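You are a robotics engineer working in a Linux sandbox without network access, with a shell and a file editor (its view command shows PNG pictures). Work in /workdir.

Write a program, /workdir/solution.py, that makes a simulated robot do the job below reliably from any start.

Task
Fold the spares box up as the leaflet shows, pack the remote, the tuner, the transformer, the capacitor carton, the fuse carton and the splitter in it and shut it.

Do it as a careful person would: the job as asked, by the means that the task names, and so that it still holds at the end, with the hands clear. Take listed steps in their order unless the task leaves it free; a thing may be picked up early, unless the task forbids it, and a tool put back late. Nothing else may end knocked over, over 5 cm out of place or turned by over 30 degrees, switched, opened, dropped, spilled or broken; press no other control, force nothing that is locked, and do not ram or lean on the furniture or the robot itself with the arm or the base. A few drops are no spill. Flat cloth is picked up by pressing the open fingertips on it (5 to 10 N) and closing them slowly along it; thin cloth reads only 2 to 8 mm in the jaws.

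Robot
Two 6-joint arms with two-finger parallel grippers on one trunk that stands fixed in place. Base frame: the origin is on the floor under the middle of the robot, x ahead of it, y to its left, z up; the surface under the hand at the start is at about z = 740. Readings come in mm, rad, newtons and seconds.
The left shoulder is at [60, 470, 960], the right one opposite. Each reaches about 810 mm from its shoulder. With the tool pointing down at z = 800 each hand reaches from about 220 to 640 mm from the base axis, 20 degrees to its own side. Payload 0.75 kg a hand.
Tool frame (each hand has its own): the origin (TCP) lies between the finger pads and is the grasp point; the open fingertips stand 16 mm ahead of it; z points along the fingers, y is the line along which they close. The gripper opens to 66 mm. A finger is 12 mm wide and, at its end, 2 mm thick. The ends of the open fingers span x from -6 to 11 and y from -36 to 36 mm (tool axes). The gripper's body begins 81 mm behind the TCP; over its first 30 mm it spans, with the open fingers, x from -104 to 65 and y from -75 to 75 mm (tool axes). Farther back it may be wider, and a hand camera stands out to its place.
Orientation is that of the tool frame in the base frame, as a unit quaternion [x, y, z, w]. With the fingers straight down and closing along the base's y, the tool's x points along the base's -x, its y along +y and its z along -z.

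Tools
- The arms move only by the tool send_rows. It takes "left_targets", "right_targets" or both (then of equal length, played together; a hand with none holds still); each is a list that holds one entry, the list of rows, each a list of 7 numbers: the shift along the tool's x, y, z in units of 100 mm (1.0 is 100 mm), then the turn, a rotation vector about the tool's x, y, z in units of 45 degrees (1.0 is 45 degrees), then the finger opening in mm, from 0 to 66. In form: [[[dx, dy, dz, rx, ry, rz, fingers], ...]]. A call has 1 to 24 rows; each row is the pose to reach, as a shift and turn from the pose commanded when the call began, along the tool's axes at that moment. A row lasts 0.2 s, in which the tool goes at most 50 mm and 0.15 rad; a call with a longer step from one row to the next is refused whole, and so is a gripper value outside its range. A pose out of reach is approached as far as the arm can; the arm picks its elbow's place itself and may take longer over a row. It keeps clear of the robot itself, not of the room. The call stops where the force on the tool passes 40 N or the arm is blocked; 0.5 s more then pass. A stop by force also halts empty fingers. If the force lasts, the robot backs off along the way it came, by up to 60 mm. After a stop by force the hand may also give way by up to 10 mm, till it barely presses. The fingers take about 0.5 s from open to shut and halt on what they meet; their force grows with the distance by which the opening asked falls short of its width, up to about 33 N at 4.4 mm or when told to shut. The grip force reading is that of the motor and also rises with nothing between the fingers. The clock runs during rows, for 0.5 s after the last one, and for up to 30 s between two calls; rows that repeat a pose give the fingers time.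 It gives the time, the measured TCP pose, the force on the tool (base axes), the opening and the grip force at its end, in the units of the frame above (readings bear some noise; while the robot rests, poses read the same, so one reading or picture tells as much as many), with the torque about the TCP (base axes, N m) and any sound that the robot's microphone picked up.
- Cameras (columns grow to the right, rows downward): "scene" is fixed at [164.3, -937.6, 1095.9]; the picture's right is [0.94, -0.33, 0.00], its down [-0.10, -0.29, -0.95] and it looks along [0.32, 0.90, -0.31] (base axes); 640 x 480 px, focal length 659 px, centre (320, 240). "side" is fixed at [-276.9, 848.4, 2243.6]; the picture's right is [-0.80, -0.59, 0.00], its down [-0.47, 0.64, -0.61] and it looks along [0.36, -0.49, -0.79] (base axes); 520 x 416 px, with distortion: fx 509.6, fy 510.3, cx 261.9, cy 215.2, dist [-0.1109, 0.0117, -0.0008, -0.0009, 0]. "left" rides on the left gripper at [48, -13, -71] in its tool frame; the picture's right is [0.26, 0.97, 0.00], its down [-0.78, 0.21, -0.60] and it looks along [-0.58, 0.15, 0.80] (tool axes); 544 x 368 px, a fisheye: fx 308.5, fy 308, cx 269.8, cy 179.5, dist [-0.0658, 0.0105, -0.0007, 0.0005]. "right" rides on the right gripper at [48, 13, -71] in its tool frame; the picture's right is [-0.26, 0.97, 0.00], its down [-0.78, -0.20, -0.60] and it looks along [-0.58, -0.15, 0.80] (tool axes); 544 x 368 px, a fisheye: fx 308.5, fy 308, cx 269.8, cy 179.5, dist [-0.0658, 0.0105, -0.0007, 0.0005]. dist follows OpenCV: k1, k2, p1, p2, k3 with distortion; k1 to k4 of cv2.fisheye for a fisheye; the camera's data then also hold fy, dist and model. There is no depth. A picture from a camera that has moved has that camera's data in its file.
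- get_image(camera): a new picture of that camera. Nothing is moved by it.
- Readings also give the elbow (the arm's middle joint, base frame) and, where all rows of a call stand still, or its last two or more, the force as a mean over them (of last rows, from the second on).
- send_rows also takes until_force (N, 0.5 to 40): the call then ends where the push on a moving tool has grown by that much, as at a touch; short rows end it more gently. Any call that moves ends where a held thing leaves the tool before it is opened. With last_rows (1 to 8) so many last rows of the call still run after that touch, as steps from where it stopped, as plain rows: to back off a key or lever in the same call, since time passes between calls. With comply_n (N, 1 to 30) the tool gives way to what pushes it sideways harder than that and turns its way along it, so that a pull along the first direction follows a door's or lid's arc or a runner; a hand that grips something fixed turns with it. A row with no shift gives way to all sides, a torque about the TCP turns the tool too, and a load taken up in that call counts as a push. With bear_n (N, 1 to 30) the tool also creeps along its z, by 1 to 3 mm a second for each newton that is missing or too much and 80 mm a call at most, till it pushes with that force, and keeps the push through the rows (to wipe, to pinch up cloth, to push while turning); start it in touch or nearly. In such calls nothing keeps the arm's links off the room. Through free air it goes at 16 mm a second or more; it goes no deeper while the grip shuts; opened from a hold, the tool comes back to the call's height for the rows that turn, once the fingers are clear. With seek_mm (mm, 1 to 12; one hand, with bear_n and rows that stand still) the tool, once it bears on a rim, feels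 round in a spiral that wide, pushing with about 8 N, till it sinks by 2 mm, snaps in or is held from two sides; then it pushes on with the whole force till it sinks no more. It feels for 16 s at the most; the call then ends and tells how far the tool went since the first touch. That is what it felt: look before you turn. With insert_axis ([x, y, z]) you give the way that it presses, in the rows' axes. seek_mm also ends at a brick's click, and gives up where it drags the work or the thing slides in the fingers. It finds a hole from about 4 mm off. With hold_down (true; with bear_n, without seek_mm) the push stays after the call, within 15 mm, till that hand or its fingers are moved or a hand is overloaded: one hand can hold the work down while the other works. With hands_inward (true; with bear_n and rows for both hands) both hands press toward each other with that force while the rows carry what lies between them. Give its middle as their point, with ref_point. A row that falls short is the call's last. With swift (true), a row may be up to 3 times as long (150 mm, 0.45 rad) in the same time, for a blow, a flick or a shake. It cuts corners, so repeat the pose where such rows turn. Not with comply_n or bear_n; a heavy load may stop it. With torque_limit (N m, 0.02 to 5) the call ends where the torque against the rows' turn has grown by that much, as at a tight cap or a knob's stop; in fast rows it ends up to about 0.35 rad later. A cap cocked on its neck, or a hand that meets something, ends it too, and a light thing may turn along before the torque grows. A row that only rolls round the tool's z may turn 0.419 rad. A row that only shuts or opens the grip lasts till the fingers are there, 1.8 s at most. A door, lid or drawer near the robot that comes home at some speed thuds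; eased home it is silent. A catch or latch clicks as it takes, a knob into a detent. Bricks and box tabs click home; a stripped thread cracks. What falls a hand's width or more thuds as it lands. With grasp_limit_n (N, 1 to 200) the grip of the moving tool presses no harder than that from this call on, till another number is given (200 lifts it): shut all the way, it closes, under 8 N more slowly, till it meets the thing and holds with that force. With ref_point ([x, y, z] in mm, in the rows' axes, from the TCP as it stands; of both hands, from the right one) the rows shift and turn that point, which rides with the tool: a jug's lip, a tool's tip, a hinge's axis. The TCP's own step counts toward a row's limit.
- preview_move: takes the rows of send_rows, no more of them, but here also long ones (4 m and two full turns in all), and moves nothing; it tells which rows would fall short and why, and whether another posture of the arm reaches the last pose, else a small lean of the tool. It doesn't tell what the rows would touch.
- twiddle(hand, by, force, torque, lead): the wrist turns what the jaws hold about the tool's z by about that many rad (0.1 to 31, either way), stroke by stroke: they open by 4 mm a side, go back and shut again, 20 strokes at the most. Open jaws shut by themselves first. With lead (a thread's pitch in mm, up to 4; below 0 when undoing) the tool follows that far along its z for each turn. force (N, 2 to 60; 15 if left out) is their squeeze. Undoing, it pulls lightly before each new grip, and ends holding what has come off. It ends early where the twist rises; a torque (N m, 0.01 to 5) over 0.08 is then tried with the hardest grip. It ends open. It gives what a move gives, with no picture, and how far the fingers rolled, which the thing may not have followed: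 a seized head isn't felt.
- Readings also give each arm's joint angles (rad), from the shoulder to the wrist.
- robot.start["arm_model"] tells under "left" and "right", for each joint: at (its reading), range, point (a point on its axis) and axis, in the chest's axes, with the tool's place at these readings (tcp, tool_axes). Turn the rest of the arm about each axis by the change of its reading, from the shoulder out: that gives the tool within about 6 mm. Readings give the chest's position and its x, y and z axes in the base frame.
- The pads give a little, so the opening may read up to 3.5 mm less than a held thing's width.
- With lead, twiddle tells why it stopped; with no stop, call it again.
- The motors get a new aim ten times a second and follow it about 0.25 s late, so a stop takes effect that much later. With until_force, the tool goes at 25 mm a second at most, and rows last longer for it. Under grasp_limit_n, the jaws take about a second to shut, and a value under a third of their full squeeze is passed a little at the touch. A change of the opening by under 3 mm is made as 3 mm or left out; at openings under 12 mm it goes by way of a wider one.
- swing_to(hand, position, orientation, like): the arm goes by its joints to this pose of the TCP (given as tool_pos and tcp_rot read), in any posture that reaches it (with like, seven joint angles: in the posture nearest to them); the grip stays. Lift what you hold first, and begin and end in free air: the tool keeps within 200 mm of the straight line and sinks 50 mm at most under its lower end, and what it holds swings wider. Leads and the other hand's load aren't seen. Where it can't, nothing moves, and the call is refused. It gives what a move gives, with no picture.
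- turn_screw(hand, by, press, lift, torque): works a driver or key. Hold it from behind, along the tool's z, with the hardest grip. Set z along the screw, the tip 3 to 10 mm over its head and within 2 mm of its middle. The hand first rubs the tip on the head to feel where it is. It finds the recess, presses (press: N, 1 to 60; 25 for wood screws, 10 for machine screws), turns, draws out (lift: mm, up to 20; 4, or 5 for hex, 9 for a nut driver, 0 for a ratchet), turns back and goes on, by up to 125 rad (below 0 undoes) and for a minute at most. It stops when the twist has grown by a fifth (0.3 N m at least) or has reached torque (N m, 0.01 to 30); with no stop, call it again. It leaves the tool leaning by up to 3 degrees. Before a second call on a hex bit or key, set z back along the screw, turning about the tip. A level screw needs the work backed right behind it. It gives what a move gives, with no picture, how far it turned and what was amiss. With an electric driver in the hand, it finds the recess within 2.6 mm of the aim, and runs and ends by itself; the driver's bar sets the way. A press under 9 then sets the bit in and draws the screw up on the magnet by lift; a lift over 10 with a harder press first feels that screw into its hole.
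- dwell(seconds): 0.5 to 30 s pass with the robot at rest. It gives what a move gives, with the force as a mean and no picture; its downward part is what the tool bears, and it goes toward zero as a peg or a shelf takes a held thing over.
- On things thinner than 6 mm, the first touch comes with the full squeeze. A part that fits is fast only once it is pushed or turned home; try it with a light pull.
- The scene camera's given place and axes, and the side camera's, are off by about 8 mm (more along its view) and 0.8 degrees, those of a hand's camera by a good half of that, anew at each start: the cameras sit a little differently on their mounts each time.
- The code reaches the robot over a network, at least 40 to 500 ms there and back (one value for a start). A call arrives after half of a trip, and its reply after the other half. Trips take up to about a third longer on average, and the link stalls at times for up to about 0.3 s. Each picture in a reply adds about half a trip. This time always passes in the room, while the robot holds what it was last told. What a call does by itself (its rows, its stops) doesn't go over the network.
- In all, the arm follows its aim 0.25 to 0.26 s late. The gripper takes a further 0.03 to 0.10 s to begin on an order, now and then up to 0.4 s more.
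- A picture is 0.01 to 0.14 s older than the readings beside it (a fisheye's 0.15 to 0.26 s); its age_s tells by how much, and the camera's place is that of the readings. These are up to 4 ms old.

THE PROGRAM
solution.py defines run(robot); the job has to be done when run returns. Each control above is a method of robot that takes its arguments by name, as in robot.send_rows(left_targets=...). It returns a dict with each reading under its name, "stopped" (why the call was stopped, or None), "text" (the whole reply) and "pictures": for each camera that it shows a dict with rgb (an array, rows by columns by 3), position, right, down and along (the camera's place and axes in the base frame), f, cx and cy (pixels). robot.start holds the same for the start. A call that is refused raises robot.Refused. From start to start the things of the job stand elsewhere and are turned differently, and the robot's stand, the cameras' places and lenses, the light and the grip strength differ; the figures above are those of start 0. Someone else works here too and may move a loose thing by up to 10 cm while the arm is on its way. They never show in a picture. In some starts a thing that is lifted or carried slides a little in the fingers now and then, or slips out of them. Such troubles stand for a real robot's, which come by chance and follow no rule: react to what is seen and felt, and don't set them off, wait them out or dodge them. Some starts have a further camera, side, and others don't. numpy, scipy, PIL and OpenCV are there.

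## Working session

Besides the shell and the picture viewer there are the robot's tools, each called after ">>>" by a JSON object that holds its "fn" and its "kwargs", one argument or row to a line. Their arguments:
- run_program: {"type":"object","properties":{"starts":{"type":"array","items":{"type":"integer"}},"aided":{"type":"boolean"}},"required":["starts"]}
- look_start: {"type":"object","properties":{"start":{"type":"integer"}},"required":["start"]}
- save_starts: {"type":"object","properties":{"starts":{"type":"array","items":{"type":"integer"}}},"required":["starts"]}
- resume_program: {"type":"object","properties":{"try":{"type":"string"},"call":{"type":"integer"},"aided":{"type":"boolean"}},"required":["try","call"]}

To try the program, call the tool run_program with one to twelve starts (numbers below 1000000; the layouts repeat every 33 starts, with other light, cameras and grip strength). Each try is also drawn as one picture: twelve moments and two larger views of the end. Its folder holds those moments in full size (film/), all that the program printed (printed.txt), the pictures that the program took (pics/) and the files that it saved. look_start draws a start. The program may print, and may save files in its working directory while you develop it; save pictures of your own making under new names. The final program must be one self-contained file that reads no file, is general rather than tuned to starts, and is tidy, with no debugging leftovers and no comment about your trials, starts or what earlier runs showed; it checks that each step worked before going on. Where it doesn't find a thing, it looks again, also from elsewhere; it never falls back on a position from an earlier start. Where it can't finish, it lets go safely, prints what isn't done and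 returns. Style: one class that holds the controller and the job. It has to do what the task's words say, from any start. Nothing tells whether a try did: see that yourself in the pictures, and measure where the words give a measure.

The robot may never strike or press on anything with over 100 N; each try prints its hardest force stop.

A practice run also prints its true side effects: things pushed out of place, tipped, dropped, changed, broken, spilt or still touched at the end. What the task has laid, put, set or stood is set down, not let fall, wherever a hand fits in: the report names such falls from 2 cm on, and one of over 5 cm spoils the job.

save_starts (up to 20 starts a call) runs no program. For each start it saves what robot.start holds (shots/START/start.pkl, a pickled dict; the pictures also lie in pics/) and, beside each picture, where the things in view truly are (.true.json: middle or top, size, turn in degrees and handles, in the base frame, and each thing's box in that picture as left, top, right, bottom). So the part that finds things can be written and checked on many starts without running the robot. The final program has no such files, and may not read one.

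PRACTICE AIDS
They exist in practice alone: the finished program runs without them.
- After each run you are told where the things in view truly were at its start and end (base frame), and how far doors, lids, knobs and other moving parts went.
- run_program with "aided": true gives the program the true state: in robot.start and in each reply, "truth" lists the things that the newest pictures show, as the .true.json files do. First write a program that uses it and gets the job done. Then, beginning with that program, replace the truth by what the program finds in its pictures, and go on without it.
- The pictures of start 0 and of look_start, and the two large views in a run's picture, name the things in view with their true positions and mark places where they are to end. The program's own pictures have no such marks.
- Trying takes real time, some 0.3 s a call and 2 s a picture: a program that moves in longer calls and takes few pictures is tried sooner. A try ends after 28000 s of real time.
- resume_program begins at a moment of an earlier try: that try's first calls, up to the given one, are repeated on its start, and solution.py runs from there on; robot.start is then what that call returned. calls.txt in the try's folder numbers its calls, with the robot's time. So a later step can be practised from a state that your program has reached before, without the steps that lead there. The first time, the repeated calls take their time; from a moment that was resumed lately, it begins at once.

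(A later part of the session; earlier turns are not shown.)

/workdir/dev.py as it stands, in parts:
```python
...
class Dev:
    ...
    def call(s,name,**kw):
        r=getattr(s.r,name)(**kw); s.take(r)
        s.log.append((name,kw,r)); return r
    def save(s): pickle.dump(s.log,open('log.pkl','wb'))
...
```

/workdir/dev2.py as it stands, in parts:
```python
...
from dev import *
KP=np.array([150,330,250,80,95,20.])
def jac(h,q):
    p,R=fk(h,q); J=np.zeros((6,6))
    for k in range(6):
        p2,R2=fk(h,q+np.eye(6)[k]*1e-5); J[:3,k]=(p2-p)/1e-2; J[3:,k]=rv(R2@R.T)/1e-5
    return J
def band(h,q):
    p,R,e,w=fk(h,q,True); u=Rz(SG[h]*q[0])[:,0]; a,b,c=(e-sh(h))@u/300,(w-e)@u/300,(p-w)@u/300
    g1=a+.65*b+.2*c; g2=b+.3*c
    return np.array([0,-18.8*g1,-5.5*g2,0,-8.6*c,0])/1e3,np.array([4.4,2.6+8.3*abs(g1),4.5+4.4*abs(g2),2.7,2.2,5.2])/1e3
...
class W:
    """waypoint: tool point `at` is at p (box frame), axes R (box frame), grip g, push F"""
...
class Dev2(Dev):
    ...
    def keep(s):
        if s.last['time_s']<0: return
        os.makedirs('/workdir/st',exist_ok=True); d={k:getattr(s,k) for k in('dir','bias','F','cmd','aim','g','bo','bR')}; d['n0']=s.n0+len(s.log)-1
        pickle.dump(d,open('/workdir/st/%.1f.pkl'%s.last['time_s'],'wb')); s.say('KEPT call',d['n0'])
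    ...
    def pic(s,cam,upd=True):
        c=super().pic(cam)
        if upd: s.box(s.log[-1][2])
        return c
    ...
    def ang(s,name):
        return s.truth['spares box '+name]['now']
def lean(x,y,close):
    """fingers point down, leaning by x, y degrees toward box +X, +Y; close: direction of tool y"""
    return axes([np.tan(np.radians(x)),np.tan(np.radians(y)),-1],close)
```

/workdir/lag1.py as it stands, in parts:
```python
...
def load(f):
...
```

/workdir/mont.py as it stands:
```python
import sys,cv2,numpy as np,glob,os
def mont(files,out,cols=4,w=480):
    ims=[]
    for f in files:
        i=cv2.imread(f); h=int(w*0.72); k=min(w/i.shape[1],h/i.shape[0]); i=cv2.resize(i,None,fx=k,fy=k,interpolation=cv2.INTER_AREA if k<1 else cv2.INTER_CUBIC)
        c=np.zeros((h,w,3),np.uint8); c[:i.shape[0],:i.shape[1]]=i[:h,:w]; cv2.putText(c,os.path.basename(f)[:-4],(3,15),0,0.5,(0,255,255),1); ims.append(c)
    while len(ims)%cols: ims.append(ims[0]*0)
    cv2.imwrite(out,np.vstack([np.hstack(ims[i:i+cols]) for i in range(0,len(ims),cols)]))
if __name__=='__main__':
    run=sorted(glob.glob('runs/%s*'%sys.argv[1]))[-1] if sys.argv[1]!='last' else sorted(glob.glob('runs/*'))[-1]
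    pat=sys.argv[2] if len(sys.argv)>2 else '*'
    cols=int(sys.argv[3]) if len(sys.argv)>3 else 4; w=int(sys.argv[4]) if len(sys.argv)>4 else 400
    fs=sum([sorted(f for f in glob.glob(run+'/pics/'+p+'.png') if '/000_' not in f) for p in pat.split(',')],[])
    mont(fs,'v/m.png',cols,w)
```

View /workdir/v/m.png

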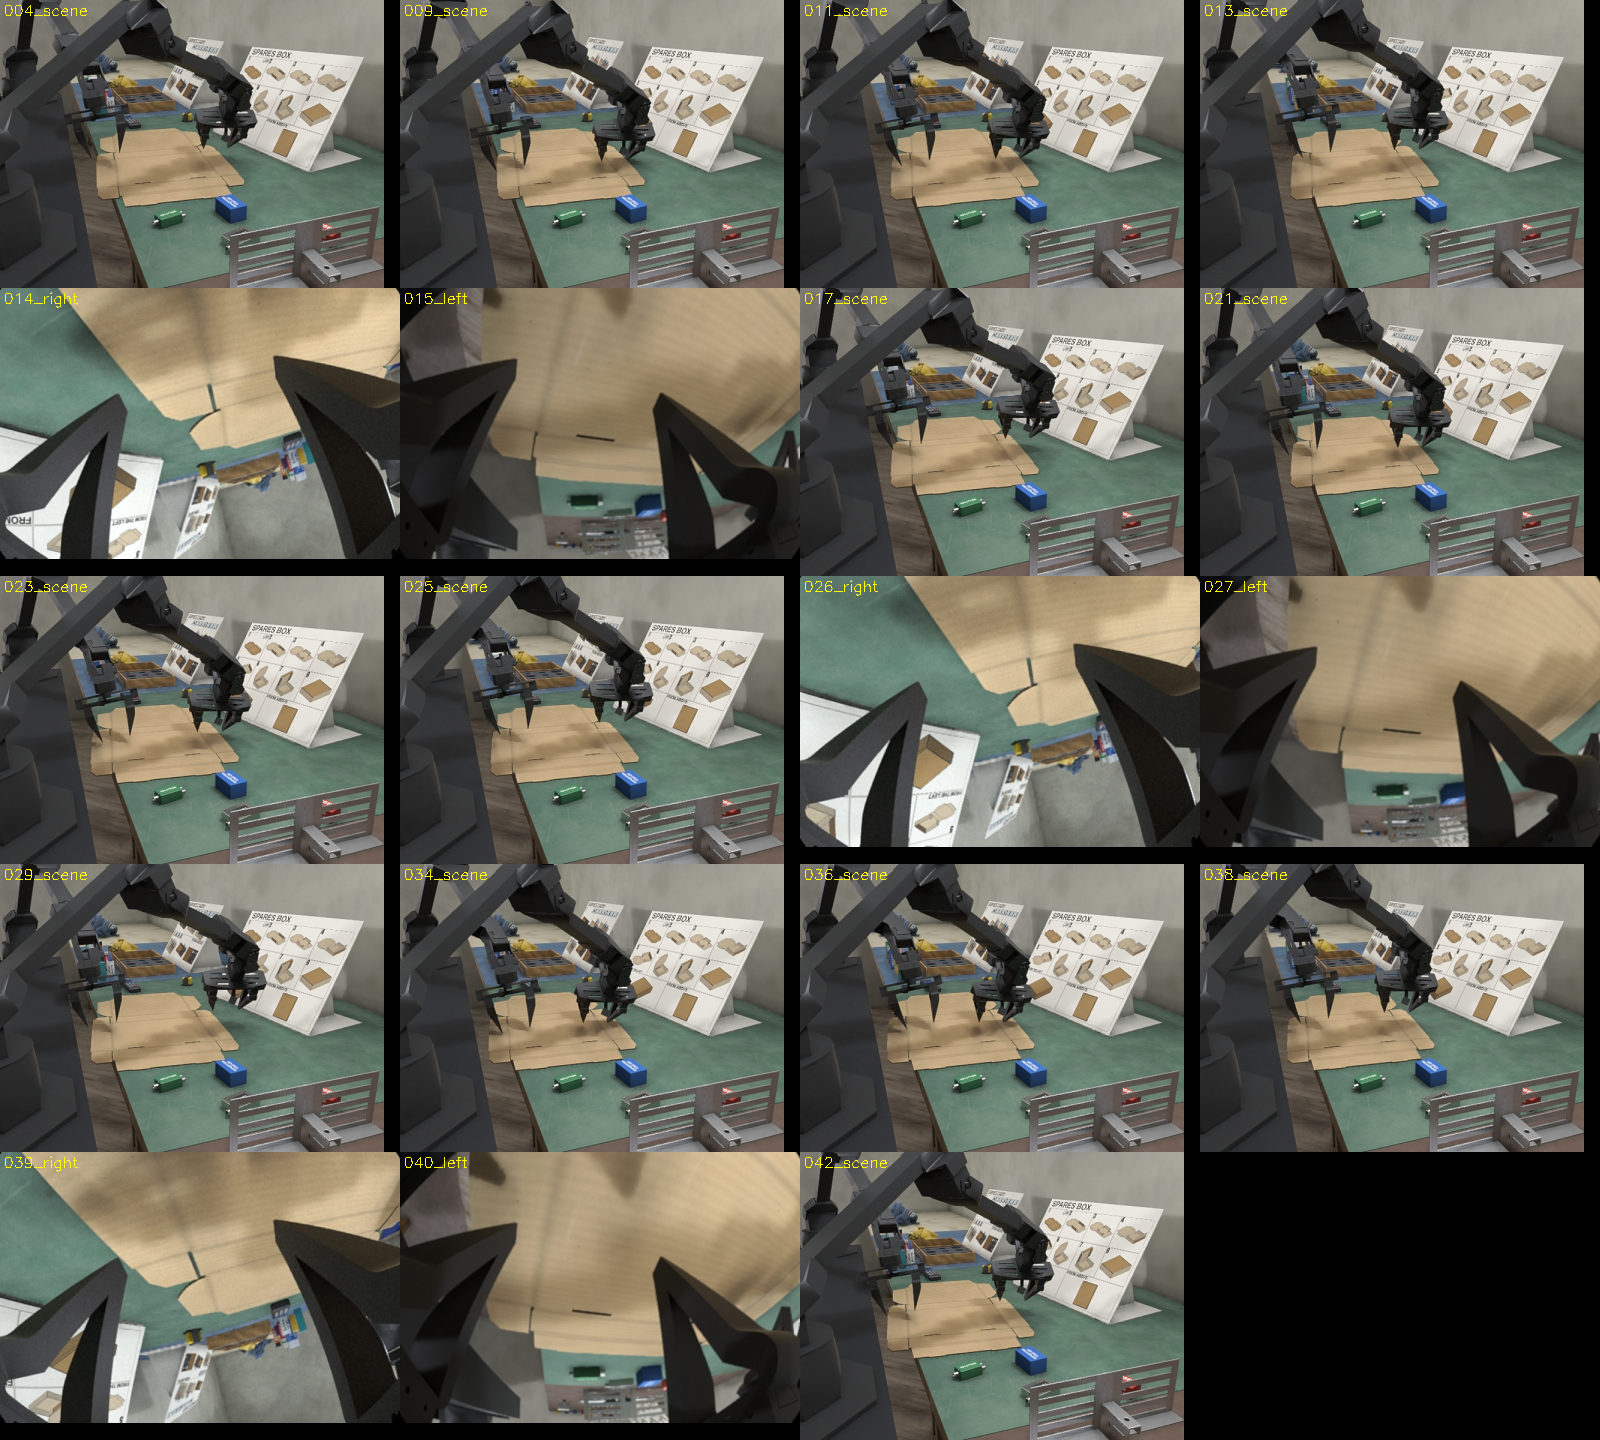

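```bash
cd /workdir && W=400 ./lg | grep -m2 "out of reach"; cat > solution.py <<'E'
import sys; sys.path.insert(0,'/workdir')
from dev2 import *
def run(robot):
    d=Dev2(robot)
    try: job(d)
    finally: d.save()
def job(d):
    y=50
    RL=lean(5,-5,[1,0,0]); RR=lean(-5,35,[-1,0,0])
    if (RL[:,0]@[0,1,0])<0: RL=RL@Rz(np.pi)
    if (RR[:,0]@[0,-1,0])<0: RR=RR@Rz(np.pi)
    aL=(9.3,33*np.sign(RL[:,1]@[-1,0,0]),16); aR=(9.3,33*np.sign(RR[:,1]@[1,0,0]),16)
    def both(x,z,N=0,fz=0): return W([-x,y,z-2.5],RL,66,[N,0,0],aL),W([x,y,z],RR,66,[-N,0,-fz],aR)
    def go(L,**kw):
        P=[both(*e) for e in L]; return d.run(left=[p[0] for p in P],right=[p[1] for p in P],**kw)
    for N in (8,14,22):
        go([(170,12)],learn=True,v=8)
        go([(169,0,0,3)],v=4,tag='down')
        go([(164.5,0,0,3),(164.5,0,N/2,3),(164.5,0,N,3)],v=3,hold=1,tag='squeeze'); d.pic('scene',False)
        L=[]
        for th,k in ((2,1),(4,1),(7,1),(10,.9),(15,.8),(20,.6),(30,.4),(40,.3)):
            t=np.radians(th); L.append((116.5+48*np.cos(t),48*np.sin(t),max(3,N*k)))
        go(L[:2],v=8,tag='lift'); d.pic('scene',False)
        go(L[2:4],v=8,tag='lift'); d.pic('scene',False)
        go(L[4:],v=8,tag='lift'); d.pic('scene',False); d.pic('right',False); d.pic('left',False)
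        a=max(d.ang('right side'),d.ang('left side'))
        go([(170,25)],tag='off'); d.pic('scene')
        if a>20: break
    d.keep()
E
ls st; python3 dry.py 0 $(ls st | sort -n | head -1 | sed 's/.pkl//')
```

```text
17 down l at [-169.3 15.4 12.9] err [2.7 -4.6 12.9] F [1.9 -1.4 8.4] g 65.9 left hand out of reach, approached as far as the arm can: row 1 (row 1: the arm would meet the robot's body; short by 5.0 mm and 0.017 rad)
18 squeeze l at [-169. 15.4 12.2] err [-4.5 -4.6 12.2] F [-3.5 6.7 11.2] g 65.9 left hand out of reach, approached as far as the arm can: row 3 (row 3: the arm would meet the robot's body; short by 6.0 mm and 0.0 rad)
46.5.pkl
5.9.pkl
dry ok, s: 76.80000000000001
```

>>> {"fn": "resume_program", "kwargs": {
  "try": "runs/012_start0",
  "call": 3,
  "aided": true
}}

```text
start 0: the program ran to its end; ended at 52 s after 42 calls; force stops 0; side effects: none; picture: runs/013_start0/film.png
truly, at the start (base frame, mm): spares box middle [394.0, -49.0, 741.0], turned -6.0 degrees; remote middle [394.0, 402.0, 749.0], turned -175.0 degrees; spares box inside top [394.0, -47.0, 743.0], turned -6.0 degrees; tuner middle [415.0, -426.0, 748.0], turned -163.0 degrees; transformer middle [597.0, 379.0, 756.0], turned -124.0 degrees; capacitor carton middle [445.0, -330.0, 755.0], turned 98.0 degrees; fuse carton middle [555.0, -458.0, 751.0], turned -68.0 degrees; splitter middle [327.0, -318.0, 750.0], turned 14.0 degrees; spares box inner wall middle [376.0, -218.0, 741.0], turned to 0.0 degrees (shut 90.0, open 0.0); spares box wall top middle [379.0, -191.0, 741.0], turned to -0.0 degrees (shut 90.0, open 0.0); spares box back wall middle [406.0, 66.0, 741.0], turned to -0.0 degrees (shut 90.0, open 0.0); spares box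 left back ear middle [266.0, 80.0, 741.0], turned to 0.0 degrees (shut 90.0, open 0.0); spares box front wall middle [382.0, -164.0, 741.0], turned to -0.0 degrees (shut 90.0, open 0.0); reflector screen middle [470.0, -563.0, 785.0], turned -90.0 degrees; spares box left side middle [254.0, -34.0, 741.0], turned to 0.0 degrees (shut 90.0, open 0.0); spares box right front ear middle [522.0, -180.0, 741.0], turned to -0.0 degrees (shut 90.0, open 0.0)
truly, at the end (base frame, mm): spares box middle [399.0, -55.0, 742.0], turned -4.0 degrees; remote middle [394.0, 402.0, 749.0], turned -175.0 degrees; spares box inside top [399.0, -54.0, 743.0], turned -4.0 degrees; tuner middle [415.0, -426.0, 748.0], turned -163.0 degrees; transformer middle [597.0, 379.0, 756.0], turned -124.0 degrees; capacitor carton middle [445.0, -330.0, 755.0], turned 98.0 degrees; fuse carton middle [555.0, -458.0, 751.0], turned -68.0 degrees; splitter middle [327.0, -318.0, 750.0], turned 14.0 degrees; spares box left side middle [258.0, -45.0, 742.0], turned to 1.0 degrees (shut 90.0, open 0.0); spares box right side middle [539.0, -65.0, 742.0], turned to 0.3 degrees (shut 90.0, open 0.0); spares box left back ear middle [267.0, 70.0, 743.0], turned to 1.3 degrees (shut 90.0, open 0.0); spares box right back ear middle [547.0, 49.0, 742.0], turned to 0.9 degrees (shut 90.0, open 0.0); spares box back wall middle [407.0, 60.0, 742.0], turned to 0.1 degrees (shut 90.0, open 0.0); spares box right front ear middle [530.0, -183.0, 742.0], turned to 0.0 degrees (shut 90.0, open 0.0); spares box left front ear middle [250.0, -162.0, 742.0], turned to -0.1 degrees (shut 90.0, open 0.0); spares box left lid wing middle [285.0, 183.0, 742.0], turned to 0.0 degrees (shut 90.0, open 0.0)
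truly, parts that move: spares box inner wall turns from 90 (shut) to 0 (open) degrees: 0 at the start, 0 to 0 on the way, 0 at the end; spares box wall top turns from 90 (shut) to 0 (open) degrees: -0 at the start, -0 to -0 on the way, -0 at the end; spares box back wall turns from 90 (shut) to 0 (open) degrees: -0 at the start, -1.6 to 0.1 on the way, 0.1 at the end; spares box left back ear turns from 90 (shut) to 0 (open) degrees: 0 at the start, -0.1 to 1.3 on the way, 1.3 at the end; spares box front wall turns from 90 (shut) to 0 (open) degrees: -0 at the start, -0 to -0 on the way, -0 at the end; spares box left side turns from 90 (shut) to 0 (open) degrees: 0 at the start, -0.1 to 1.5 on the way, 1 at the end; spares box right front ear turns from 90 (shut) to 0 (open) degrees: -0 at the start, -0.2 to -0 on the way, 0 at the end; spares box right side turns from 90 (shut) to 0 (open) degrees: 0 at the start, 0 to 0.3 on the way, 0.3 at the end
```

```bash
cd /workdir && W=170 ./lg && python3 mont.py last '*scene' 4 400
```

```text
state 5.9.pkl 6.3
4 l at [-170.9 48.8 9.2] err [-0.9 -1.2 -0.3] F [-3.2 3.2 0.3] g 65.9 
4 r at [171.1 49.4 12.2] err [1.1 -0.6 0.2] F [-4. -3.8 1.8] g 65.9 
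5 down l at [-168.9 49. -3. ] err [0.1 -1. -0.5] F [-2.9 2.5 1.7] g 65.9 
5 down r at [168.2 49.1 -1. ] err [-0.8 -0.9 -1. ] F [-0.8 -3.2 5.2] g 65.6 
6 squeeze l at [-163.5 49. -2.8] err [1. -1. -0.3] F [-7.9 3.9 1.6] g 65.9 
6 squeeze r at [164.7 47.4 -0.6] err [0.2 -2.6 -0.6] F [11. 4.6 -1.6] g 65.9 
4 pic scene box=[394, -50, 742.0],-6,0
8 lift l at [-163.8 47.5 -0.3] err [0.6 -2.5 -1.2] F [-6. -1. -3.1] g 65.9 
8 lift r at [163.6 46.3 -0.2] err [-0.8 -3.7 -3.5] F [9.3 3.2 -2.8] g 65.9 
6 pic scene box=[394, -51, 744.0],-6,0
10 lift l at [-164.2 46.3 5. ] err [-0.4 -3.7 -0.8] F [-4.9 -2. -2.7] g 65.9 
10 lift r at [164.6 45.4 5.4] err [0.8 -4.6 -2.9] F [9.9 2.6 -1.8] g 65.9 
8 pic scene box=[394, -52, 749.0],-5,0 bW=-1
12 lift l at [-165.4 47.3 24.1] err [-12.1 -2.7 -4.2] F [-5.2 0.5 -2.4] g 65.9 
12 lift r at [163.4 40.6 31. ] err [10.2 -9.4 0.1] F [10.1 3.9 -1.5] g 65.9 
10 pic scene box=[391, -54, 771.0],-7,1 ls=2 bW=-2
11 pic right box=[391, -54, 771.0],-7,2 ls=2 bW=-2
12 pic left box=[391, -54, 771.0],-7,2 ls=2 bW=-2
16 off l at [-166.9 50.6 21.7] err [3.1 0.6 -0.8] F [2.7 -3.2 -1.5] g 65.9 
16 off r at [167.4 49.1 24.1] err [-2.6 -0.9 -0.9] F [-3.7 -4.1 0.8] g 65.9 
14 pic scene box=[395, -50, 742.0],-5,0 ls=1
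18 l at [-168.8 50.2 9.2] err [1.2 0.2 -0.3] F [-1.1 3. 0.7] g 65.9 
18 r at [168.3 49.2 11.6] err [-1.7 -0.8 -0.4] F [-5.2 -3.7 1.2] g 65.9 
19 down l at [-169.7 49.9 -2.6] err [-0.7 -0.1 -0.1] F [-1.9 4.2 1.6] g 65.9 
19 down r at [169.3 49.1 -1. ] err [0.3 -0.9 -1. ] F [-2.5 -1.8 7.9] g 65.6 
20 squeeze l at [-164.1 47.5 -1.6] err [0.4 -2.5 0.9] F [-11.8 2.8 1.4] g 65.9 
20 squeeze r at [163.6 47. -1.8] err [-0.9 -3. -1.8] F [13.3 4. -0.5] g 65.9 
18 pic scene box=[394, -52, 742.0],-6,0 ls=1
22 lift l at [-165.3 47.9 0.3] err [-0.9 -2.1 -0.6] F [-8.3 -0. -2.5] g 65.9 
22 lift r at [162.9 45.9 1.2] err [-1.5 -4.1 -2.1] F [8.1 -0.8 -1.7] g 65.9 
20 pic scene box=[393, -53, 744.0],-5,0 ls=1 bW=-1
24 lift l at [-164.5 46.4 5.6] err [-0.7 -3.6 -0.2] F [-8. -0.3 -3.2] g 65.9 
24 lift r at [163.7 46.4 5.6] err [-0. -3.6 -2.8] F [12.4 3.4 -2.5] g 65.9 
22 pic scene box=[394, -53, 749.0],-5,0 ls=1 bW=-1
26 lift l at [-165.3 46.4 26.4] err [-12.1 -3.6 -2. ] F [-6.3 -1. -2.2] g 65.9 
26 lift r at [163.1 42.2 30.8] err [9.8 -7.8 -0. ] F [10.7 3.9 -1.8] g 65.9 
24 pic scene box=[392, -55, 773.0],-6,2 ls=1 bW=-2
25 pic right box=[392, -55, 773.0],-6,2 ls=1 bW=-2
26 pic left box=[392, -55, 773.0],-6,2 ls=1 bW=-2
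30 off l at [-170.3 49.9 23.7] err [-0.3 -0.1 1.2] F [2. -3.4 -1.8] g 65.9 
30 off r at [168.7 50.9 24.8] err [-1.3 0.9 -0.2] F [-5.4 -3.1 2. ] g 65.9 
28 pic scene box=[396, -53, 742.0],-5,0 ls=1 rbe=1
32 l at [-170.8 49.7 9.5] err [-0.8 -0.3 -0. ] F [-1.8 3.6 0.4] g 65.9 
32 r at [170.4 49.8 10.8] err [0.4 -0.2 -1.2] F [-0.7 0.7 1.2] g 65.9 
33 down l at [-169.5 49. -1.7] err [-0.5 -1. 0.8] F [-1. 2.3 1.6] g 65.9 
33 down r at [167.7 48.3 -1.5] err [-1.3 -1.7 -1.5] F [-1.5 -2.2 5.9] g 65.6 
34 squeeze l at [-164.4 47.3 -2.5] err [0.1 -2.7 -0. ] F [-15.8 4.7 0.2] g 66.2 
34 squeeze r at [164.2 47. -0.2] err [-0.3 -3. -0.2] F [18.4 3.2 -0.1] g 66.2 
32 pic scene box=[396, -55, 742.0],-5,0 rbe=1
36 lift l at [-164.7 45.4 1. ] err [-0.3 -4.6 0.1] F [-14.4 -1.7 -1.9] g 66.2 
36 lift r at [163.1 45.3 -0.3] err [-1.3 -4.7 -3.6] F [16. 0.5 -1.8] g 66.2 
34 pic scene box=[395, -57, 743.0],-5,1 rbe=1
38 lift l at [-163.6 44.9 6.3] err [0.2 -5.1 0.5] F [-11.6 -1.7 -2.6] g 65.9 
38 lift r at [163.5 45.6 5.8] err [-0.3 -4.4 -2.6] F [16.8 3.1 -2. ] g 65.9 
36 pic scene box=[395, -57, 750.0],-4,0 rbe=1 bW=-1
40 lift l at [-165.5 45.4 25.8] err [-12.2 -4.6 -2.6] F [-7.1 0.1 -1.5] g 65.9 
40 lift r at [162.8 41. 31.1] err [9.5 -9. 0.2] F [11.9 3.3 -2.2] g 65.9 
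38 pic scene box=[393, -59, 771.0],-5,1 ls=1 rbe=1 bW=-2
39 pic right box=[393, -59, 771.0],-5,1 ls=1 rbe=1 bW=-2
40 pic left box=[393, -59, 772.0],-5,1 ls=1 rbe=1 bW=-2
44 off l at [-168. 51.7 22.9] err [2. 1.7 0.4] F [2.6 -3.1 -1.7] g 65.9 
44 off r at [167.8 51.5 26.6] err [-2.2 1.5 1.6] F [-4.4 -4.3 0.7] g 65.9 
42 pic scene box=[399, -55, 742.0],-4,0 ls=1 lbe=1 rbe=1
KEPT call 45
```

```bash
cd /workdir && cat > solution.py <<'E'
import sys; sys.path.insert(0,'/workdir')
from dev2 import *
def run(robot):
    d=Dev2(robot)
    try: job(d)
    finally: d.save()
def job(d):
    y=40
    RL=lean(0,-5,[1,0,0]); RR=lean(0,35,[-1,0,0])
    if (RL[:,0]@[0,1,0])<0: RL=RL@Rz(np.pi)
    if (RR[:,0]@[0,-1,0])<0: RR=RR@Rz(np.pi)
    aL=(9.3,33*np.sign(RL[:,1]@[-1,0,0]),16); aR=(9.3,33*np.sign(RR[:,1]@[1,0,0]),16)
    def both(x,z,N=0,fz=0,l=5): return W([-x,y,z-1],Ry(-np.radians(l))@RL,66,[N,0,0],aL),W([x,y,z],Ry(np.radians(l))@RR,66,[-N,0,-fz],aR)
    def go(L,**kw):
        P=[both(*e) for e in L]; return d.run(left=[p[0] for p in P],right=[p[1] for p in P],**kw)
    def arc(th,N,l): t=np.radians(th); return (116.5+48*np.cos(t),48*np.sin(t),N,0,l)
    for N in (12,18,24):
        go([(170,12)],learn=True,v=8)
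        go([(169,0,0,3)],v=4,tag='down')
        go([(164.5,0,0,3),(164.5,0,N/2,3),(164.5,0,N,3)],v=3,hold=1,tag='squeeze')
        go([arc(3,N,2),arc(6,N,-1),arc(10,N,-4)],v=8,tag='lift'); d.pic('scene',False)
        go([arc(15,N*.8,-7),arc(20,N*.6,-9)],v=8,tag='lift'); d.pic('scene',False)
        go([arc(30,N*.4,-9),arc(40,4,-7)],v=8,tag='lift'); d.pic('scene',False)
        a=max(d.ang('right side'),d.ang('left side'))
        if a>20: break
        go([(170,25)],tag='off'); d.pic('scene')
    d.keep()
    for th in (40,60,80,90):
        go([arc(t,3,-3) for t in np.arange(th-20,th+1,10) if t>=40],v=8,tag='fold'); d.pic('scene',False)
        x,z=arc(th,0,0)[:2]
        go([(160,min(z,28)-12,0,0,0)],v=8,tag='release'); d.pic('scene',False); d.call('dwell',seconds=3); d.pic('scene',False)
E
rm st/46.5.pkl; ls st; python3 dry.py 0 5.9
```

```text
5.9.pkl
51.7.pkl
dry ok, s: 111.6
```

>>> {"fn": "resume_program", "kwargs": {
  "try": "runs/012_start0",
  "call": 3,
  "aided": true
}}

```text
start 0: the program ran to its end; ended at 87 s after 57 calls; force stops 0; side effects: none; picture: runs/014_start0/film.png
truly, at the start (base frame, mm): spares box middle [394.0, -49.0, 741.0], turned -6.0 degrees; remote middle [394.0, 402.0, 749.0], turned -175.0 degrees; spares box inside top [394.0, -47.0, 743.0], turned -6.0 degrees; tuner middle [415.0, -426.0, 748.0], turned -163.0 degrees; transformer middle [597.0, 379.0, 756.0], turned -124.0 degrees; capacitor carton middle [445.0, -330.0, 755.0], turned 98.0 degrees; fuse carton middle [555.0, -458.0, 751.0], turned -68.0 degrees; splitter middle [327.0, -318.0, 750.0], turned 14.0 degrees; spares box inner wall middle [376.0, -218.0, 741.0], turned to 0.0 degrees (shut 90.0, open 0.0); spares box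 wall top middle [379.0, -191.0, 741.0], turned to -0.0 degrees (shut 90.0, open 0.0); spares box back wall middle [406.0, 66.0, 741.0], turned to -0.0 degrees (shut 90.0, open 0.0); spares box left back ear middle [266.0, 80.0, 741.0], turned to 0.0 degrees (shut 90.0, open 0.0); spares box front wall middle [382.0, -164.0, 741.0], turned to -0.0 degrees (shut 90.0, open 0.0); reflector screen middle [470.0, -563.0, 785.0], turned -90.0 degrees; spares box left side middle [254.0, -34.0, 741.0], turned to 0.0 degrees (shut 90.0, open 0.0); spares box right front ear middle [522.0, -180.0, 741.0], turned to -0.0 degrees (shut 90.0, open 0.0)
truly, at the end (base frame, mm): spares box middle [356.0, -36.0, 741.0], turned -4.0 degrees; remote middle [394.0, 402.0, 749.0], turned -175.0 degrees; spares box inside top [356.0, -34.0, 743.0], turned -4.0 degrees; tuner middle [415.0, -426.0, 748.0], turned -163.0 degrees; transformer middle [597.0, 379.0, 756.0], turned -124.0 degrees; capacitor carton middle [445.0, -330.0, 755.0], turned 98.0 degrees; fuse carton middle [555.0, -458.0, 751.0], turned -68.0 degrees; splitter middle [327.0, -318.0, 750.0], turned 14.0 degrees; spares box left side middle [216.0, -26.0, 741.0], turned to -0.8 degrees (shut 90.0, open 0.0); spares box right side middle [497.0, -46.0, 742.0], turned to 0.0 degrees (shut 90.0, open 0.0); spares box left back ear middle [225.0, 89.0, 741.0], turned to 0.1 degrees (shut 90.0, open 0.0); spares box right back ear middle [505.0, 68.0, 742.0], turned to 0.1 degrees (shut 90.0, open 0.0); spares box right front ear middle [488.0, -164.0, 742.0], turned to 0.1 degrees (shut 90.0, open 0.0); spares box left front ear middle [208.0, -143.0, 741.0], turned to -0.0 degrees (shut 90.0, open 0.0); spares box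 back wall middle [365.0, 79.0, 741.0], turned to 0.0 degrees (shut 90.0, open 0.0); spares box front wall middle [348.0, -152.0, 742.0], turned to 0.1 degrees (shut 90.0, open 0.0)
truly, parts that move: spares box inner wall turns from 90 (shut) to 0 (open) degrees: 0 at the start, 0 to 0 on the way, 0 at the end; spares box wall top turns from 90 (shut) to 0 (open) degrees: -0 at the start, -0 to -0 on the way, -0 at the end; spares box back wall turns from 90 (shut) to 0 (open) degrees: -0 at the start, -0.2 to -0 on the way, 0 at the end; spares box left back ear turns from 90 (shut) to 0 (open) degrees: 0 at the start, 0 to 0.1 on the way, 0.1 at the end; spares box front wall turns from 90 (shut) to 0 (open) degrees: -0 at the start, -0 to 0.2 on the way, 0.1 at the end; spares box left side turns from 90 (shut) to 0 (open) degrees: 0 at the start, -0.8 to 9.2 on the way, -0.8 at the end; spares box right front ear turns from 90 (shut) to 0 (open) degrees: -0 at the start, -0 to 0.1 on the way, 0.1 at the end; spares box right side turns from 90 (shut) to 0 (open) degrees: 0 at the start, -0.2 to 8.1 on the way, 0 at the end
```

```bash
cd /workdir && W=170 ./lg && python3 mont.py last '*scene' 4 400
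```

```text
state 5.9.pkl 6.3
4 l at [-168.8 39.7 10.3] err [1.2 -0.3 -0.7] F [-2.7 3.6 0.2] g 65.9 
4 r at [171.2 39.7 12.4] err [1.2 -0.3 0.4] F [-3.3 -3.2 1.9] g 65.9 
5 down l at [-170. 40.1 -2.1] err [-1. 0.1 -1.1] F [-2.8 3. 1.6] g 65.9 
5 down r at [168.6 39.3 -1. ] err [-0.4 -0.7 -1. ] F [-2.8 -3.7 6.2] g 65.6 
6 squeeze l at [-165. 38.7 -0.8] err [-0.5 -1.3 0.2] F [-10.4 4. 1.3] g 65.9 
6 squeeze r at [163. 36.1 -0.7] err [-1.5 -3.9 -0.7] F [8.7 -0.4 -0.9] g 65.9 
7 lift l at [-166.4 36.1 8.1] err [-2.7 -3.9 0.8] F [-10.3 4. 0.1] g 65.9 
7 lift r at [161.7 36.2 5.7] err [-2.1 -3.8 -2.6] F [10.1 2.7 0. ] g 65.9 
5 pic scene box=[391, -53, 742.0],-6,0 ls=9 rs=8
9 lift l at [-146. 43.9 16.9] err [15.6 3.9 1.4] F [-2.2 4. 1.8] g 65.9 
9 lift r at [143.3 48.3 10.9] err [-18.3 8.3 -5.6] F [2.7 4.4 -1.2] g 65.9 
7 pic scene box=[388, -48, 742.0],-5,0
11 lift l at [-145.9 40.6 30.4] err [7.4 0.6 0.6] F [3.2 -3.3 -1.3] g 65.9 
11 lift r at [143.5 44.7 27.4] err [-9.8 4.7 -3.4] F [0.9 0.9 -2. ] g 65.9 
9 pic scene box=[388, -48, 742.0],-5,0
13 off l at [-174.3 38.4 23.7] err [-4.3 -1.6 -0.3] F [2.9 -3.5 -2.2] g 65.9 
13 off r at [170.6 37.2 23.1] err [0.6 -2.8 -1.9] F [-3.5 -3.1 1.2] g 65.9 
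11 pic scene box=[388, -48, 742.0],-5,0
15 l at [-171.7 39.4 11.2] err [-1.7 -0.6 0.2] F [0.5 -0.6 1.1] g 65.9 
15 r at [166.8 40.2 10.5] err [-3.2 0.2 -1.5] F [0.5 -0.6 -0.4] g 65.9 
16 down l at [-169.9 38.4 4.5] err [-0.9 -1.6 5.5] F [-4.8 9.6 10.8] g 65.9 
16 down r at [166.6 38.7 -1.5] err [-2.4 -1.3 -1.5] F [-6. -5.6 8.4] g 65.6 
17 squeeze l at [-130. 48. 4.1] err [34.5 8. 5.1] F [-2.5 2.8 0.2] g 65.9 
17 squeeze r at [149.4 43.6 -0.3] err [-15.1 3.6 -0.3] F [4.4 -1.2 0.6] g 65.9 
18 lift l at [-129.6 46.3 11.3] err [34.1 6.3 3.9] F [-1.6 3.8 0.8] g 65.9 
18 lift r at [127.1 60.8 3.7] err [-36.6 20.8 -4.7] F [3.7 3.1 2.2] g 65.9 
16 pic scene box=[352, -34, 741.0],-4,0 ls=-1
20 lift l at [-141.2 44. 17.1] err [20.4 4. 1.7] F [-3.2 2.6 2.2] g 65.9 
20 lift r at [132.5 58.5 10.9] err [-29.1 18.5 -5.5] F [2.8 4.2 -0.5] g 65.9 
18 pic scene box=[356, -36, 741.0],-4,0 ls=-1
22 lift l at [-143.7 41.8 30.8] err [9.6 1.8 0.9] F [3.2 -4.3 -2.1] g 65.9 
22 lift r at [146.2 45.5 28.3] err [-7.1 5.5 -2.6] F [-0.4 0.1 -2. ] g 65.9 
20 pic scene box=[356, -36, 741.0],-4,0 ls=-1
24 off l at [-172.4 37.5 25.3] err [-2.4 -2.5 1.3] F [1.9 -4.5 -1.2] g 65.9 
24 off r at [174.5 36.4 24.5] err [4.5 -3.6 -0.5] F [-3.8 -2.8 1. ] g 65.9 
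22 pic scene box=[356, -36, 741.0],-4,0 ls=-1
26 l at [-150.7 35.5 18.5] err [19.3 -4.5 7.5] F [2.5 -4.5 -1.3] g 65.9 left hand out of reach, approached as far as the arm can: row 3 (row 3: the arm would meet
26 r at [186.5 33.6 17.7] err [16.5 -6.4 5.7] F [3.6 4.2 -2.3] g 65.9 
27 down l at [-150.6 35. 19.5] err [18.4 -5. 20.5] F [3.1 -3.1 -2.9] g 65.9 left hand out of reach, approached as far as the arm can: row 2 (row 2: the arm would 
27 down r at [171.8 33.7 -0.9] err [2.8 -6.3 -0.9] F [4.7 1.7 3.5] g 65.9 
28 squeeze l at [-150.5 34.8 20. ] err [14. -5.2 21. ] F [2.1 -3.5 -2.4] g 65.9 left hand out of reach, approached as far as the arm can: row 2 (row 2: the arm wou
28 squeeze r at [165.1 40. 6.1] err [0.6 0. 6.1] F [2.4 3. -2.8] g 65.9 
29 lift l at [-118.8 36.8 25.9] err [45. -3.2 18.6] F [-2.6 3.3 0.6] g 65.9 
29 lift r at [166.1 38.5 18.2] err [2.3 -1.5 9.9] F [3.2 2.7 -1.9] g 65.9 
27 pic scene box=[356, -36, 741.0],-4,0 ls=-1
31 lift l at [-135.8 33.8 31.2] err [25.8 -6.2 15.8] F [-2.8 3.4 1.7] g 65.9 
31 lift r at [182.1 29.7 33. ] err [20.5 -10.3 16.6] F [3.3 3.3 -2.4] g 65.9 
29 pic scene box=[356, -36, 741.0],-4,0 ls=-1
33 lift l at [-143.4 32.5 44.3] err [9.9 -7.5 14.5] F [2.5 -4.2 -2.1] g 65.9 
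33 lift r at [200.5 13.9 57.6] err [47.2 -26.1 26.8] F [1. -0.6 -1.1] g 65.9 
31 pic scene box=[356, -36, 741.0],-4,0 ls=-1
35 off l at [-159.4 31.7 41.4] err [10.6 -8.3 17.4] F [3.1 -4.2 -1.1] g 65.9 left hand out of reach, approached as far as the arm can: row 2 (row 2: the arm would m
35 off r at [228.2 11.3 56.3] err [58.2 -28.7 31.3] F [-3.7 -3.9 0.9] g 65.9 
33 pic scene box=[356, -36, 741.0],-4,0 ls=-1
KEPT call 36
37 fold l at [-148.7 33.6 42.5] err [4.6 -6.4 12.6] F [-1.5 3.9 1.3] g 65.9 
37 fold r at [200.5 15.2 58. ] err [47.3 -24.8 27.2] F [3.9 3.4 -1.7] g 65.9 
35 pic scene box=[356, -36, 741.0],-4,0 ls=-1
39 release l at [-155.2 33.1 31.8] err [4.8 -6.9 16.8] F [0.5 0. 0.7] g 65.9 left hand out of reach, approached as far as the arm can: row 2 (row 2: the arm would 
39 release r at [218. 9.6 46.4] err [58. -30.4 30.4] F [-3.9 -2.7 0.8] g 65.9 
37 pic scene box=[356, -36, 741.0],-4,0 ls=-1
39 pic scene box=[356, -36, 741.0],-4,0 ls=-1
43 fold l at [-136.8 38.6 42.8] err [3.7 -1.4 2.2] F [-0.8 1.5 -0.8] g 65.9 
43 fold r at [187.2 14. 65.5] err [46.7 -26. 23.9] F [3.5 3.5 -1. ] g 65.9 
41 pic scene box=[356, -36, 741.0],-4,0 ls=-1
45 release l at [-154.1 37.8 22.7] err [5.9 -2.2 7.7] F [0.4 0.2 0.9] g 65.9 left hand out of reach, approached as far as the arm can: row 4 (row 4: the arm would 
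45 release r at [217.3 10.7 47.2] err [57.3 -29.3 31.2] F [-3.1 -2.3 0.1] g 65.9 
43 pic scene box=[356, -36, 741.0],-4,0 ls=-1
45 pic scene box=[356, -36, 741.0],-4,0 ls=-1
49 fold l at [-120.9 37.7 47.6] err [3.9 -2.3 1.3] F [-3.3 4.2 0.9] g 65.9 
49 fold r at [171.6 14.4 71.2] err [46.8 -25.6 23.9] F [3.2 2.4 -1.8] g 65.9 
47 pic scene box=[356, -36, 741.0],-4,0 ls=-1
51 release l at [-156.3 37.2 17.3] err [3.7 -2.8 2.3] F [1.7 -2.3 0.2] g 65.9 left hand out of reach, approached as far as the arm can: row 6 (row 6: the arm wou
51 release r at [217.4 9.9 45.6] err [57.4 -30.1 29.6] F [-4.8 -3.1 0.7] g 65.9 
49 pic scene box=[356, -36, 741.0],-4,0 ls=-1
51 pic scene box=[356, -36, 741.0],-4,0 ls=-1
55 fold l at [-109. 35.6 59.4] err [7.5 -4.4 12.4] F [-2. 4. 1.1] g 65.9 
55 fold r at [162.7 14. 72.3] err [46.2 -26. 24.3] F [3.9 3.2 -0.6] g 65.9 
53 pic scene box=[356, -36, 741.0],-4,0 ls=-1
57 release l at [-157.8 32.6 27.8] err [2.2 -7.4 12.8] F [0.9 -3.7 -2.5] g 65.9 
57 release r at [216.7 10.6 47.3] err [56.7 -29.4 31.3] F [-3.6 -2.1 0.6] g 65.9 
55 pic scene box=[356, -36, 741.0],-4,0 ls=-1
57 pic scene box=[356, -36, 741.0],-4,0 ls=-1
```

```bash
cd /workdir && rm -f st/51.7.pkl st/[1-9][0-9].*.pkl; ls st; cat > kp0.py <<'E'
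import glob,pickle
from dev2 import *
np.set_printoptions(precision=3)
for h in SG:
    E=[];T=[];Q=[]
    for f in sorted(glob.glob('runs/0*/log.pkl')):
        for n,kw,r in pickle.load(open(f,'rb')):
            if 'qc_'+h in r and not r['stopped'] and not any('out of reach' in k for k in r):
                q=q6(r[h+'_joint angles']); J=jac(h,q); t=J.T@np.r_[r[h+'_wrist_force'],r[h+'_ft_torque']]
                E.append(r['qc_'+h]-q-band(h,q)[0]); T.append(-t); Q.append(q)
    E=np.array(E);T=np.array(T); print(h,len(E))
    for j in range(6):
        m=np.ones(len(E),bool)
        for it in range(4):
            A=np.c_[E[:,j],np.ones(len(E))]; x=np.linalg.lstsq(A[m],T[m,j],rcond=None)[0]; e=A@x-T[:,j]; m=abs(e)<3*np.median(abs(e))*1.5
        print(j,x,'res',e[m].std().round(3),m.mean().round(2),'range',E[:,j].min().round(3),E[:,j].max().round(3))
E
python3 kp0.py
```

```text
5.9.pkl
left 65
0 [79.391  0.137] res 0.457 0.98 range -0.076 0.007
1 [19.832 -0.801] res 0.698 0.94 range -0.016 0.053
2 [97.016  0.097] res 0.736 1.0 range -0.028 0.017
3 [43.432 -0.15 ] res 0.259 1.0 range -0.036 0.017
4 [32.913 -0.349] res 0.743 1.0 range -0.02 0.018
5 [ 2.748 -0.013] res 0.032 0.97 range -0.019 0.014
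right 122
0 [18.801  0.45 ] res 1.298 0.98 range -0.011 0.108
1 [14.91   0.308] res 0.956 0.9 range -0.022 0.046
2 [25.604  0.701] res 1.419 1.0 range -0.027 0.084
3 [ 3.89  -0.027] res 0.197 0.95 range -0.058 0.042
4 [80.831 -0.123] res 0.925 1.0 range -0.011 0.035
5 [1.328 0.   ] res 0.051 0.98 range -0.034 0.055
```

```bash
cd /workdir && cat > kp0.py <<'E'
import glob,pickle
from dev2 import *
np.set_printoptions(precision=2)
for h in SG:
    for f in sorted(glob.glob('runs/01[234]*/log.pkl')):
        for n,kw,r in pickle.load(open(f,'rb')):
            if 'qc_'+h in r and not r['stopped'] and not any('out of reach' in k for k in r) and np.linalg.norm(r[h+'_wrist_force'])>10:
                q=q6(r[h+'_joint angles']); J=jac(h,q); t=-J.T@np.r_[r[h+'_wrist_force'],r[h+'_ft_torque']]
                e=r['qc_'+h]-q-band(h,q)[0]
                print(h[0],(e*1e3).round(0),t,(t/e).round(0))
E
python3 kp0.py
```

```text
l [-48.  20. -20. -21. -11.   1.] [-4.53 -0.95 -2.8  -1.35 -1.64 -0.04] [ 94. -49. 141.  64. 148. -38.]
l [-75.  15. -24. -33. -20.   1.] [-5.88 -2.32 -4.5  -1.72 -2.41 -0.02] [  79. -159.  186.   53.  120.  -25.]
l [-76. -14. -22. -36. -16.  -2.] [-6.89 -2.13 -2.67 -2.02 -1.25 -0.03] [ 91. 155. 120.  57.  77.  15.]
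l [-71. -12. -20. -28. -12.  -4.] [-5.59 -2.13 -2.26 -1.77 -0.92 -0.08] [ 79. 173. 112.  64.  77.  22.]
l [-42.  21. -23. -16. -10.  -0.] [-3.58 -1.18 -3.07 -1.07 -1.83 -0.03] [ 86. -57. 136.  68. 191. 457.]
l [-51.  24. -26.  -9.  -4.  -1.] [-3.58 -1.61 -3.17 -0.8  -1.84 -0.  ] [ 71. -67. 120.  89. 453.   5.]
l [-10.  35. -12.  -3. -15.  10.] [-0.32  3.54 -1.08 -0.3  -1.75  0.32] [ 33. 102.  92. 103. 116.  33.]
r [ 20. -11.   8.   4.  13.   1.] [2.34 0.33 2.04 0.09 1.9  0.05] [117. -29. 243.  20. 142.  56.]
r [32. -3. 12.  6. 19.  4.] [3.51 1.23 2.62 0.21 2.36 0.06] [ 111. -445.  215.   33.  126.   13.]
r [ 32. -11.   4.   4.  23.  14.] [3.27 0.09 1.67 0.41 1.98 0.1 ] [103.  -8. 420.  92.  85.   7.]
r [ 32. -12.   6.   5.  20.  16.] [3.79 0.66 1.99 0.41 2.07 0.06] [119. -56. 337.  88. 103.   4.]
r [ 30. -13.  11.  14.  12.   4.] [3.24 0.71 2.25 0.29 2.07 0.08] [108. -56. 209.  21. 170.  23.]
r [50.  5.  4. 10. 30.  5.] [4.76 2.23 3.36 0.32 2.78 0.11] [ 96. 488. 800.  32.  92.  20.]
r [ 48. -11.  15.  10.  17.  10.] [4.6  0.65 2.33 0.56 2.56 0.08] [ 96. -59. 156.  58. 150.   8.]
r [ 32. -15.  16.  14.   6.   2.] [3.44 0.63 2.27 0.36 2.2  0.11] [106. -43. 142.  25. 371.  55.]
r [77.  2. 26. 20. 35. -1.] [7.59 3.29 4.58 0.77 3.93 0.2 ] [  98. 1514.  177.   39.  114. -178.]
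r [79. -9. 23. 17. 31. 10.] [7.64 1.62 3.15 1.06 3.38 0.19] [  96. -175.  138.   61.  109.   18.]
r [ 73. -11.  25.  16.  26.  10.] [6.86 1.72 3.53 0.82 3.54 0.16] [  94. -157.  142.   52.  137.   17.]
r [ 43. -14.  14.  13.  11.   7.] [4.23 0.46 2.29 0.54 2.41 0.11] [ 99. -34. 164.  43. 228.  17.]
r [ 47. -12.  20.  -2.   6.   1.] [ 3.7   1.61  2.69  0.01  1.84 -0.07] [  78. -136.  136.   -4.  329.  -51.]
r [-2. 27. -2. -0. -0.  1.] [-0.36  3.84  0.66 -0.29 -1.03 -0.03] [  188.   144.  -436.  1064. 48987.   -26.]
```

```bash
cd /workdir && sed -i 's/KP=np.array(\[150,330,250,80,95,20.\])/KP=np.array([92,300,190,55,100,15.])/' dev2.py && cat > solution.py <<'E'
import sys; sys.path.insert(0,'/workdir')
from dev2 import *
def run(robot):
    d=Dev2(robot)
    try: job(d)
    finally: d.save()
def job(d):
    y=40
    RL=lean(0,-5,[1,0,0]); RR=lean(0,35,[-1,0,0])
    if (RL[:,0]@[0,1,0])<0: RL=RL@Rz(np.pi)
    if (RR[:,0]@[0,-1,0])<0: RR=RR@Rz(np.pi)
    aL=(9.3,33*np.sign(RL[:,1]@[-1,0,0]),16); aR=(9.3,33*np.sign(RR[:,1]@[1,0,0]),16)
    def both(x,z,N=0,fz=0,l=5): return W([-x,y,z-1.5],Ry(-np.radians(l))@RL,66,[N,0,-fz*(z>1)],aL),W([x,y,z],Ry(np.radians(l))@RR,66,[-N,0,-fz],aR)
    def go(L,**kw):
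        P=[both(*e) for e in L]; return d.run(left=[p[0] for p in P],right=[p[1] for p in P],**kw)
    def arc(th,N,l,f=0): t=np.radians(th); return (116.5+48*np.cos(t),48*np.sin(t),N*np.cos(t)+f*np.sin(t),N*np.sin(t)-f*np.cos(t),l)
    N=20
    go([(170,12)],learn=True,v=8)
    go([(169,0,0,3)],v=4,tag='down')
    go([(164.5,0,0,6),(164.5,0,N/3,8),(164.5,0,N*.67,8),(164.5,0,N,8)],v=3,hold=1,tag='squeeze')
    go([arc(0,N,3),arc(4,N,0,1),arc(8,N,-2,2),arc(14,N,-2,3),arc(21,N,0,4),arc(28,N*.9,3,4),arc(36,N*.7,5,4),arc(45,N*.5,5,4)],v=12,tag='lift'); d.pic('scene',False); d.pic('right',False); d.pic('left',False)
    d.keep()
    go([(165,22,0,0,5)],v=4,tag='release'); d.pic('scene',False); d.call('dwell',seconds=3); d.pic('scene',False)
    d.keep()
E
python3 dry.py 0 5.9
```

```text
dry ok, s: 23.4
```

>>> {"fn": "resume_program", "kwargs": {
  "try": "runs/012_start0",
  "call": 3,
  "aided": true
}}

```text
start 0: the program ran to its end; ended at 24 s after 11 calls; force stops 0; side effects: none; picture: runs/015_start0/film.png
truly, at the start (base frame, mm): spares box middle [394.0, -49.0, 741.0], turned -6.0 degrees; remote middle [394.0, 402.0, 749.0], turned -175.0 degrees; spares box inside top [394.0, -47.0, 743.0], turned -6.0 degrees; tuner middle [415.0, -426.0, 748.0], turned -163.0 degrees; transformer middle [597.0, 379.0, 756.0], turned -124.0 degrees; capacitor carton middle [445.0, -330.0, 755.0], turned 98.0 degrees; fuse carton middle [555.0, -458.0, 751.0], turned -68.0 degrees; splitter middle [327.0, -318.0, 750.0], turned 14.0 degrees; spares box inner wall middle [376.0, -218.0, 741.0], turned to 0.0 degrees (shut 90.0, open 0.0); spares box wall top middle [379.0, -191.0, 741.0], turned to -0.0 degrees (shut 90.0, open 0.0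); spares box back wall middle [406.0, 66.0, 741.0], turned to -0.0 degrees (shut 90.0, open 0.0); spares box left back ear middle [266.0, 80.0, 741.0], turned to 0.0 degrees (shut 90.0, open 0.0); spares box front wall middle [382.0, -164.0, 741.0], turned to -0.0 degrees (shut 90.0, open 0.0); reflector screen middle [470.0, -563.0, 785.0], turned -90.0 degrees; spares box left side middle [254.0, -34.0, 741.0], turned to 0.0 degrees (shut 90.0, open 0.0); spares box right front ear middle [522.0, -180.0, 741.0], turned to -0.0 degrees (shut 90.0, open 0.0)
truly, at the end (base frame, mm): spares box middle [393.0, -50.0, 742.0], turned -6.0 degrees; remote middle [394.0, 402.0, 749.0], turned -175.0 degrees; spares box inside top [394.0, -48.0, 743.0], turned -6.0 degrees; tuner middle [415.0, -426.0, 748.0], turned -163.0 degrees; transformer middle [597.0, 379.0, 756.0], turned -124.0 degrees; capacitor carton middle [445.0, -330.0, 755.0], turned 98.0 degrees; fuse carton middle [555.0, -458.0, 751.0], turned -68.0 degrees; splitter middle [327.0, -318.0, 750.0], turned 14.0 degrees; spares box left side middle [254.0, -34.0, 742.0], turned to 1.1 degrees (shut 90.0, open 0.0); spares box right side middle [533.0, -65.0, 742.0], turned to 1.1 degrees (shut 90.0, open 0.0); spares box left back ear middle [267.0, 81.0, 742.0], turned to -0.0 degrees (shut 90.0, open 0.0); spares box right back ear middle [546.0, 49.0, 742.0], turned to 0.2 degrees (shut 90.0, open 0.0); spares box left front ear middle [241.0, -151.0, 742.0], turned to -0.1 degrees (shut 90.0, open 0.0); spares box right front ear middle [520.0, -182.0, 742.0], turned to -0.2 degrees (shut 90.0, open 0.0); spares box back wall middle [406.0, 66.0, 742.0], turned to -0.0 degrees (shut 90.0, open 0.0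); spares box left lid wing middle [289.0, 193.0, 742.0], turned to 0.0 degrees (shut 90.0, open 0.0)
truly, parts that move: spares box inner wall turns from 90 (shut) to 0 (open) degrees: 0 at the start, 0 to 0 on the way, 0 at the end; spares box wall top turns from 90 (shut) to 0 (open) degrees: -0 at the start, -0 to -0 on the way, -0 at the end; spares box back wall turns from 90 (shut) to 0 (open) degrees: -0 at the start, -1.6 to -0 on the way, -0 at the end; spares box left back ear turns from 90 (shut) to 0 (open) degrees: 0 at the start, 0 to 0 on the way, -0 at the end; spares box front wall turns from 90 (shut) to 0 (open) degrees: -0 at the start, -0 to -0 on the way, -0 at the end; spares box left side turns from 90 (shut) to 0 (open) degrees: 0 at the start, -0.1 to 6.4 on the way, 1.1 at the end; spares box right front ear turns from 90 (shut) to 0 (open) degrees: -0 at the start, -0.2 to -0 on the way, -0.2 at the end; spares box right side turns from 90 (shut) to 0 (open) degrees: 0 at the start, 0 to 5.3 on the way, 1.1 at the end
```

```bash
cd /workdir && W=170 ./lg && python3 mont.py last '*' 3 500
```

```text
state 5.9.pkl 6.3
4 l at [-169. 39.8 9.8] err [1. -0.2 -0.7] F [-2.7 3.6 0.2] g 65.9 
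4 r at [171.2 39.7 12.4] err [1.2 -0.3 0.4] F [-3.3 -3.2 1.9] g 65.9 
5 down l at [-168.9 37. -0.1] err [0.1 -3. 1.4] F [-2. 1.4 1.7] g 65.9 
5 down r at [169.1 39.2 -0.5] err [0.1 -0.8 -0.5] F [-0.9 -2.7 4.9] g 65.6 
6 squeeze l at [-162.9 39.1 -1.1] err [1.6 -0.9 0.4] F [-20.5 5. 2.8] g 66.2 
6 squeeze r at [164.9 35.8 -0.8] err [0.4 -4.2 -0.8] F [23.3 3.1 2.3] g 66.2 
7 lift l at [-166.4 39.7 23.4] err [-16. -0.3 -9.1] F [-15.1 0.8 -3.7] g 66.2 
7 lift r at [160.4 25.9 30.5] err [10. -14.1 -3.4] F [18. 2.7 -0.7] g 66.2 
5 pic scene box=[388, -54, 764.0],-8,1 rs=5 ls=6 bW=-2
6 pic right box=[388, -54, 764.0],-8,1 rs=5 ls=6 bW=-2
7 pic left box=[388, -55, 764.0],-8,1 rs=5 ls=6 bW=-2
KEPT call 10
11 release l at [-165.5 41.2 16.3] err [-0.5 1.2 -4.2] F [1.5 -1.9 -0.5] g 65.9 
11 release r at [165.4 36.3 21.8] err [0.4 -3.7 -0.2] F [-4.7 -2.2 1.4] g 65.9 
9 pic scene box=[393, -50, 742.0],-6,0 ls=1 rs=1
11 pic scene box=[393, -50, 742.0],-6,0 ls=1 rs=1
KEPT call 14
```

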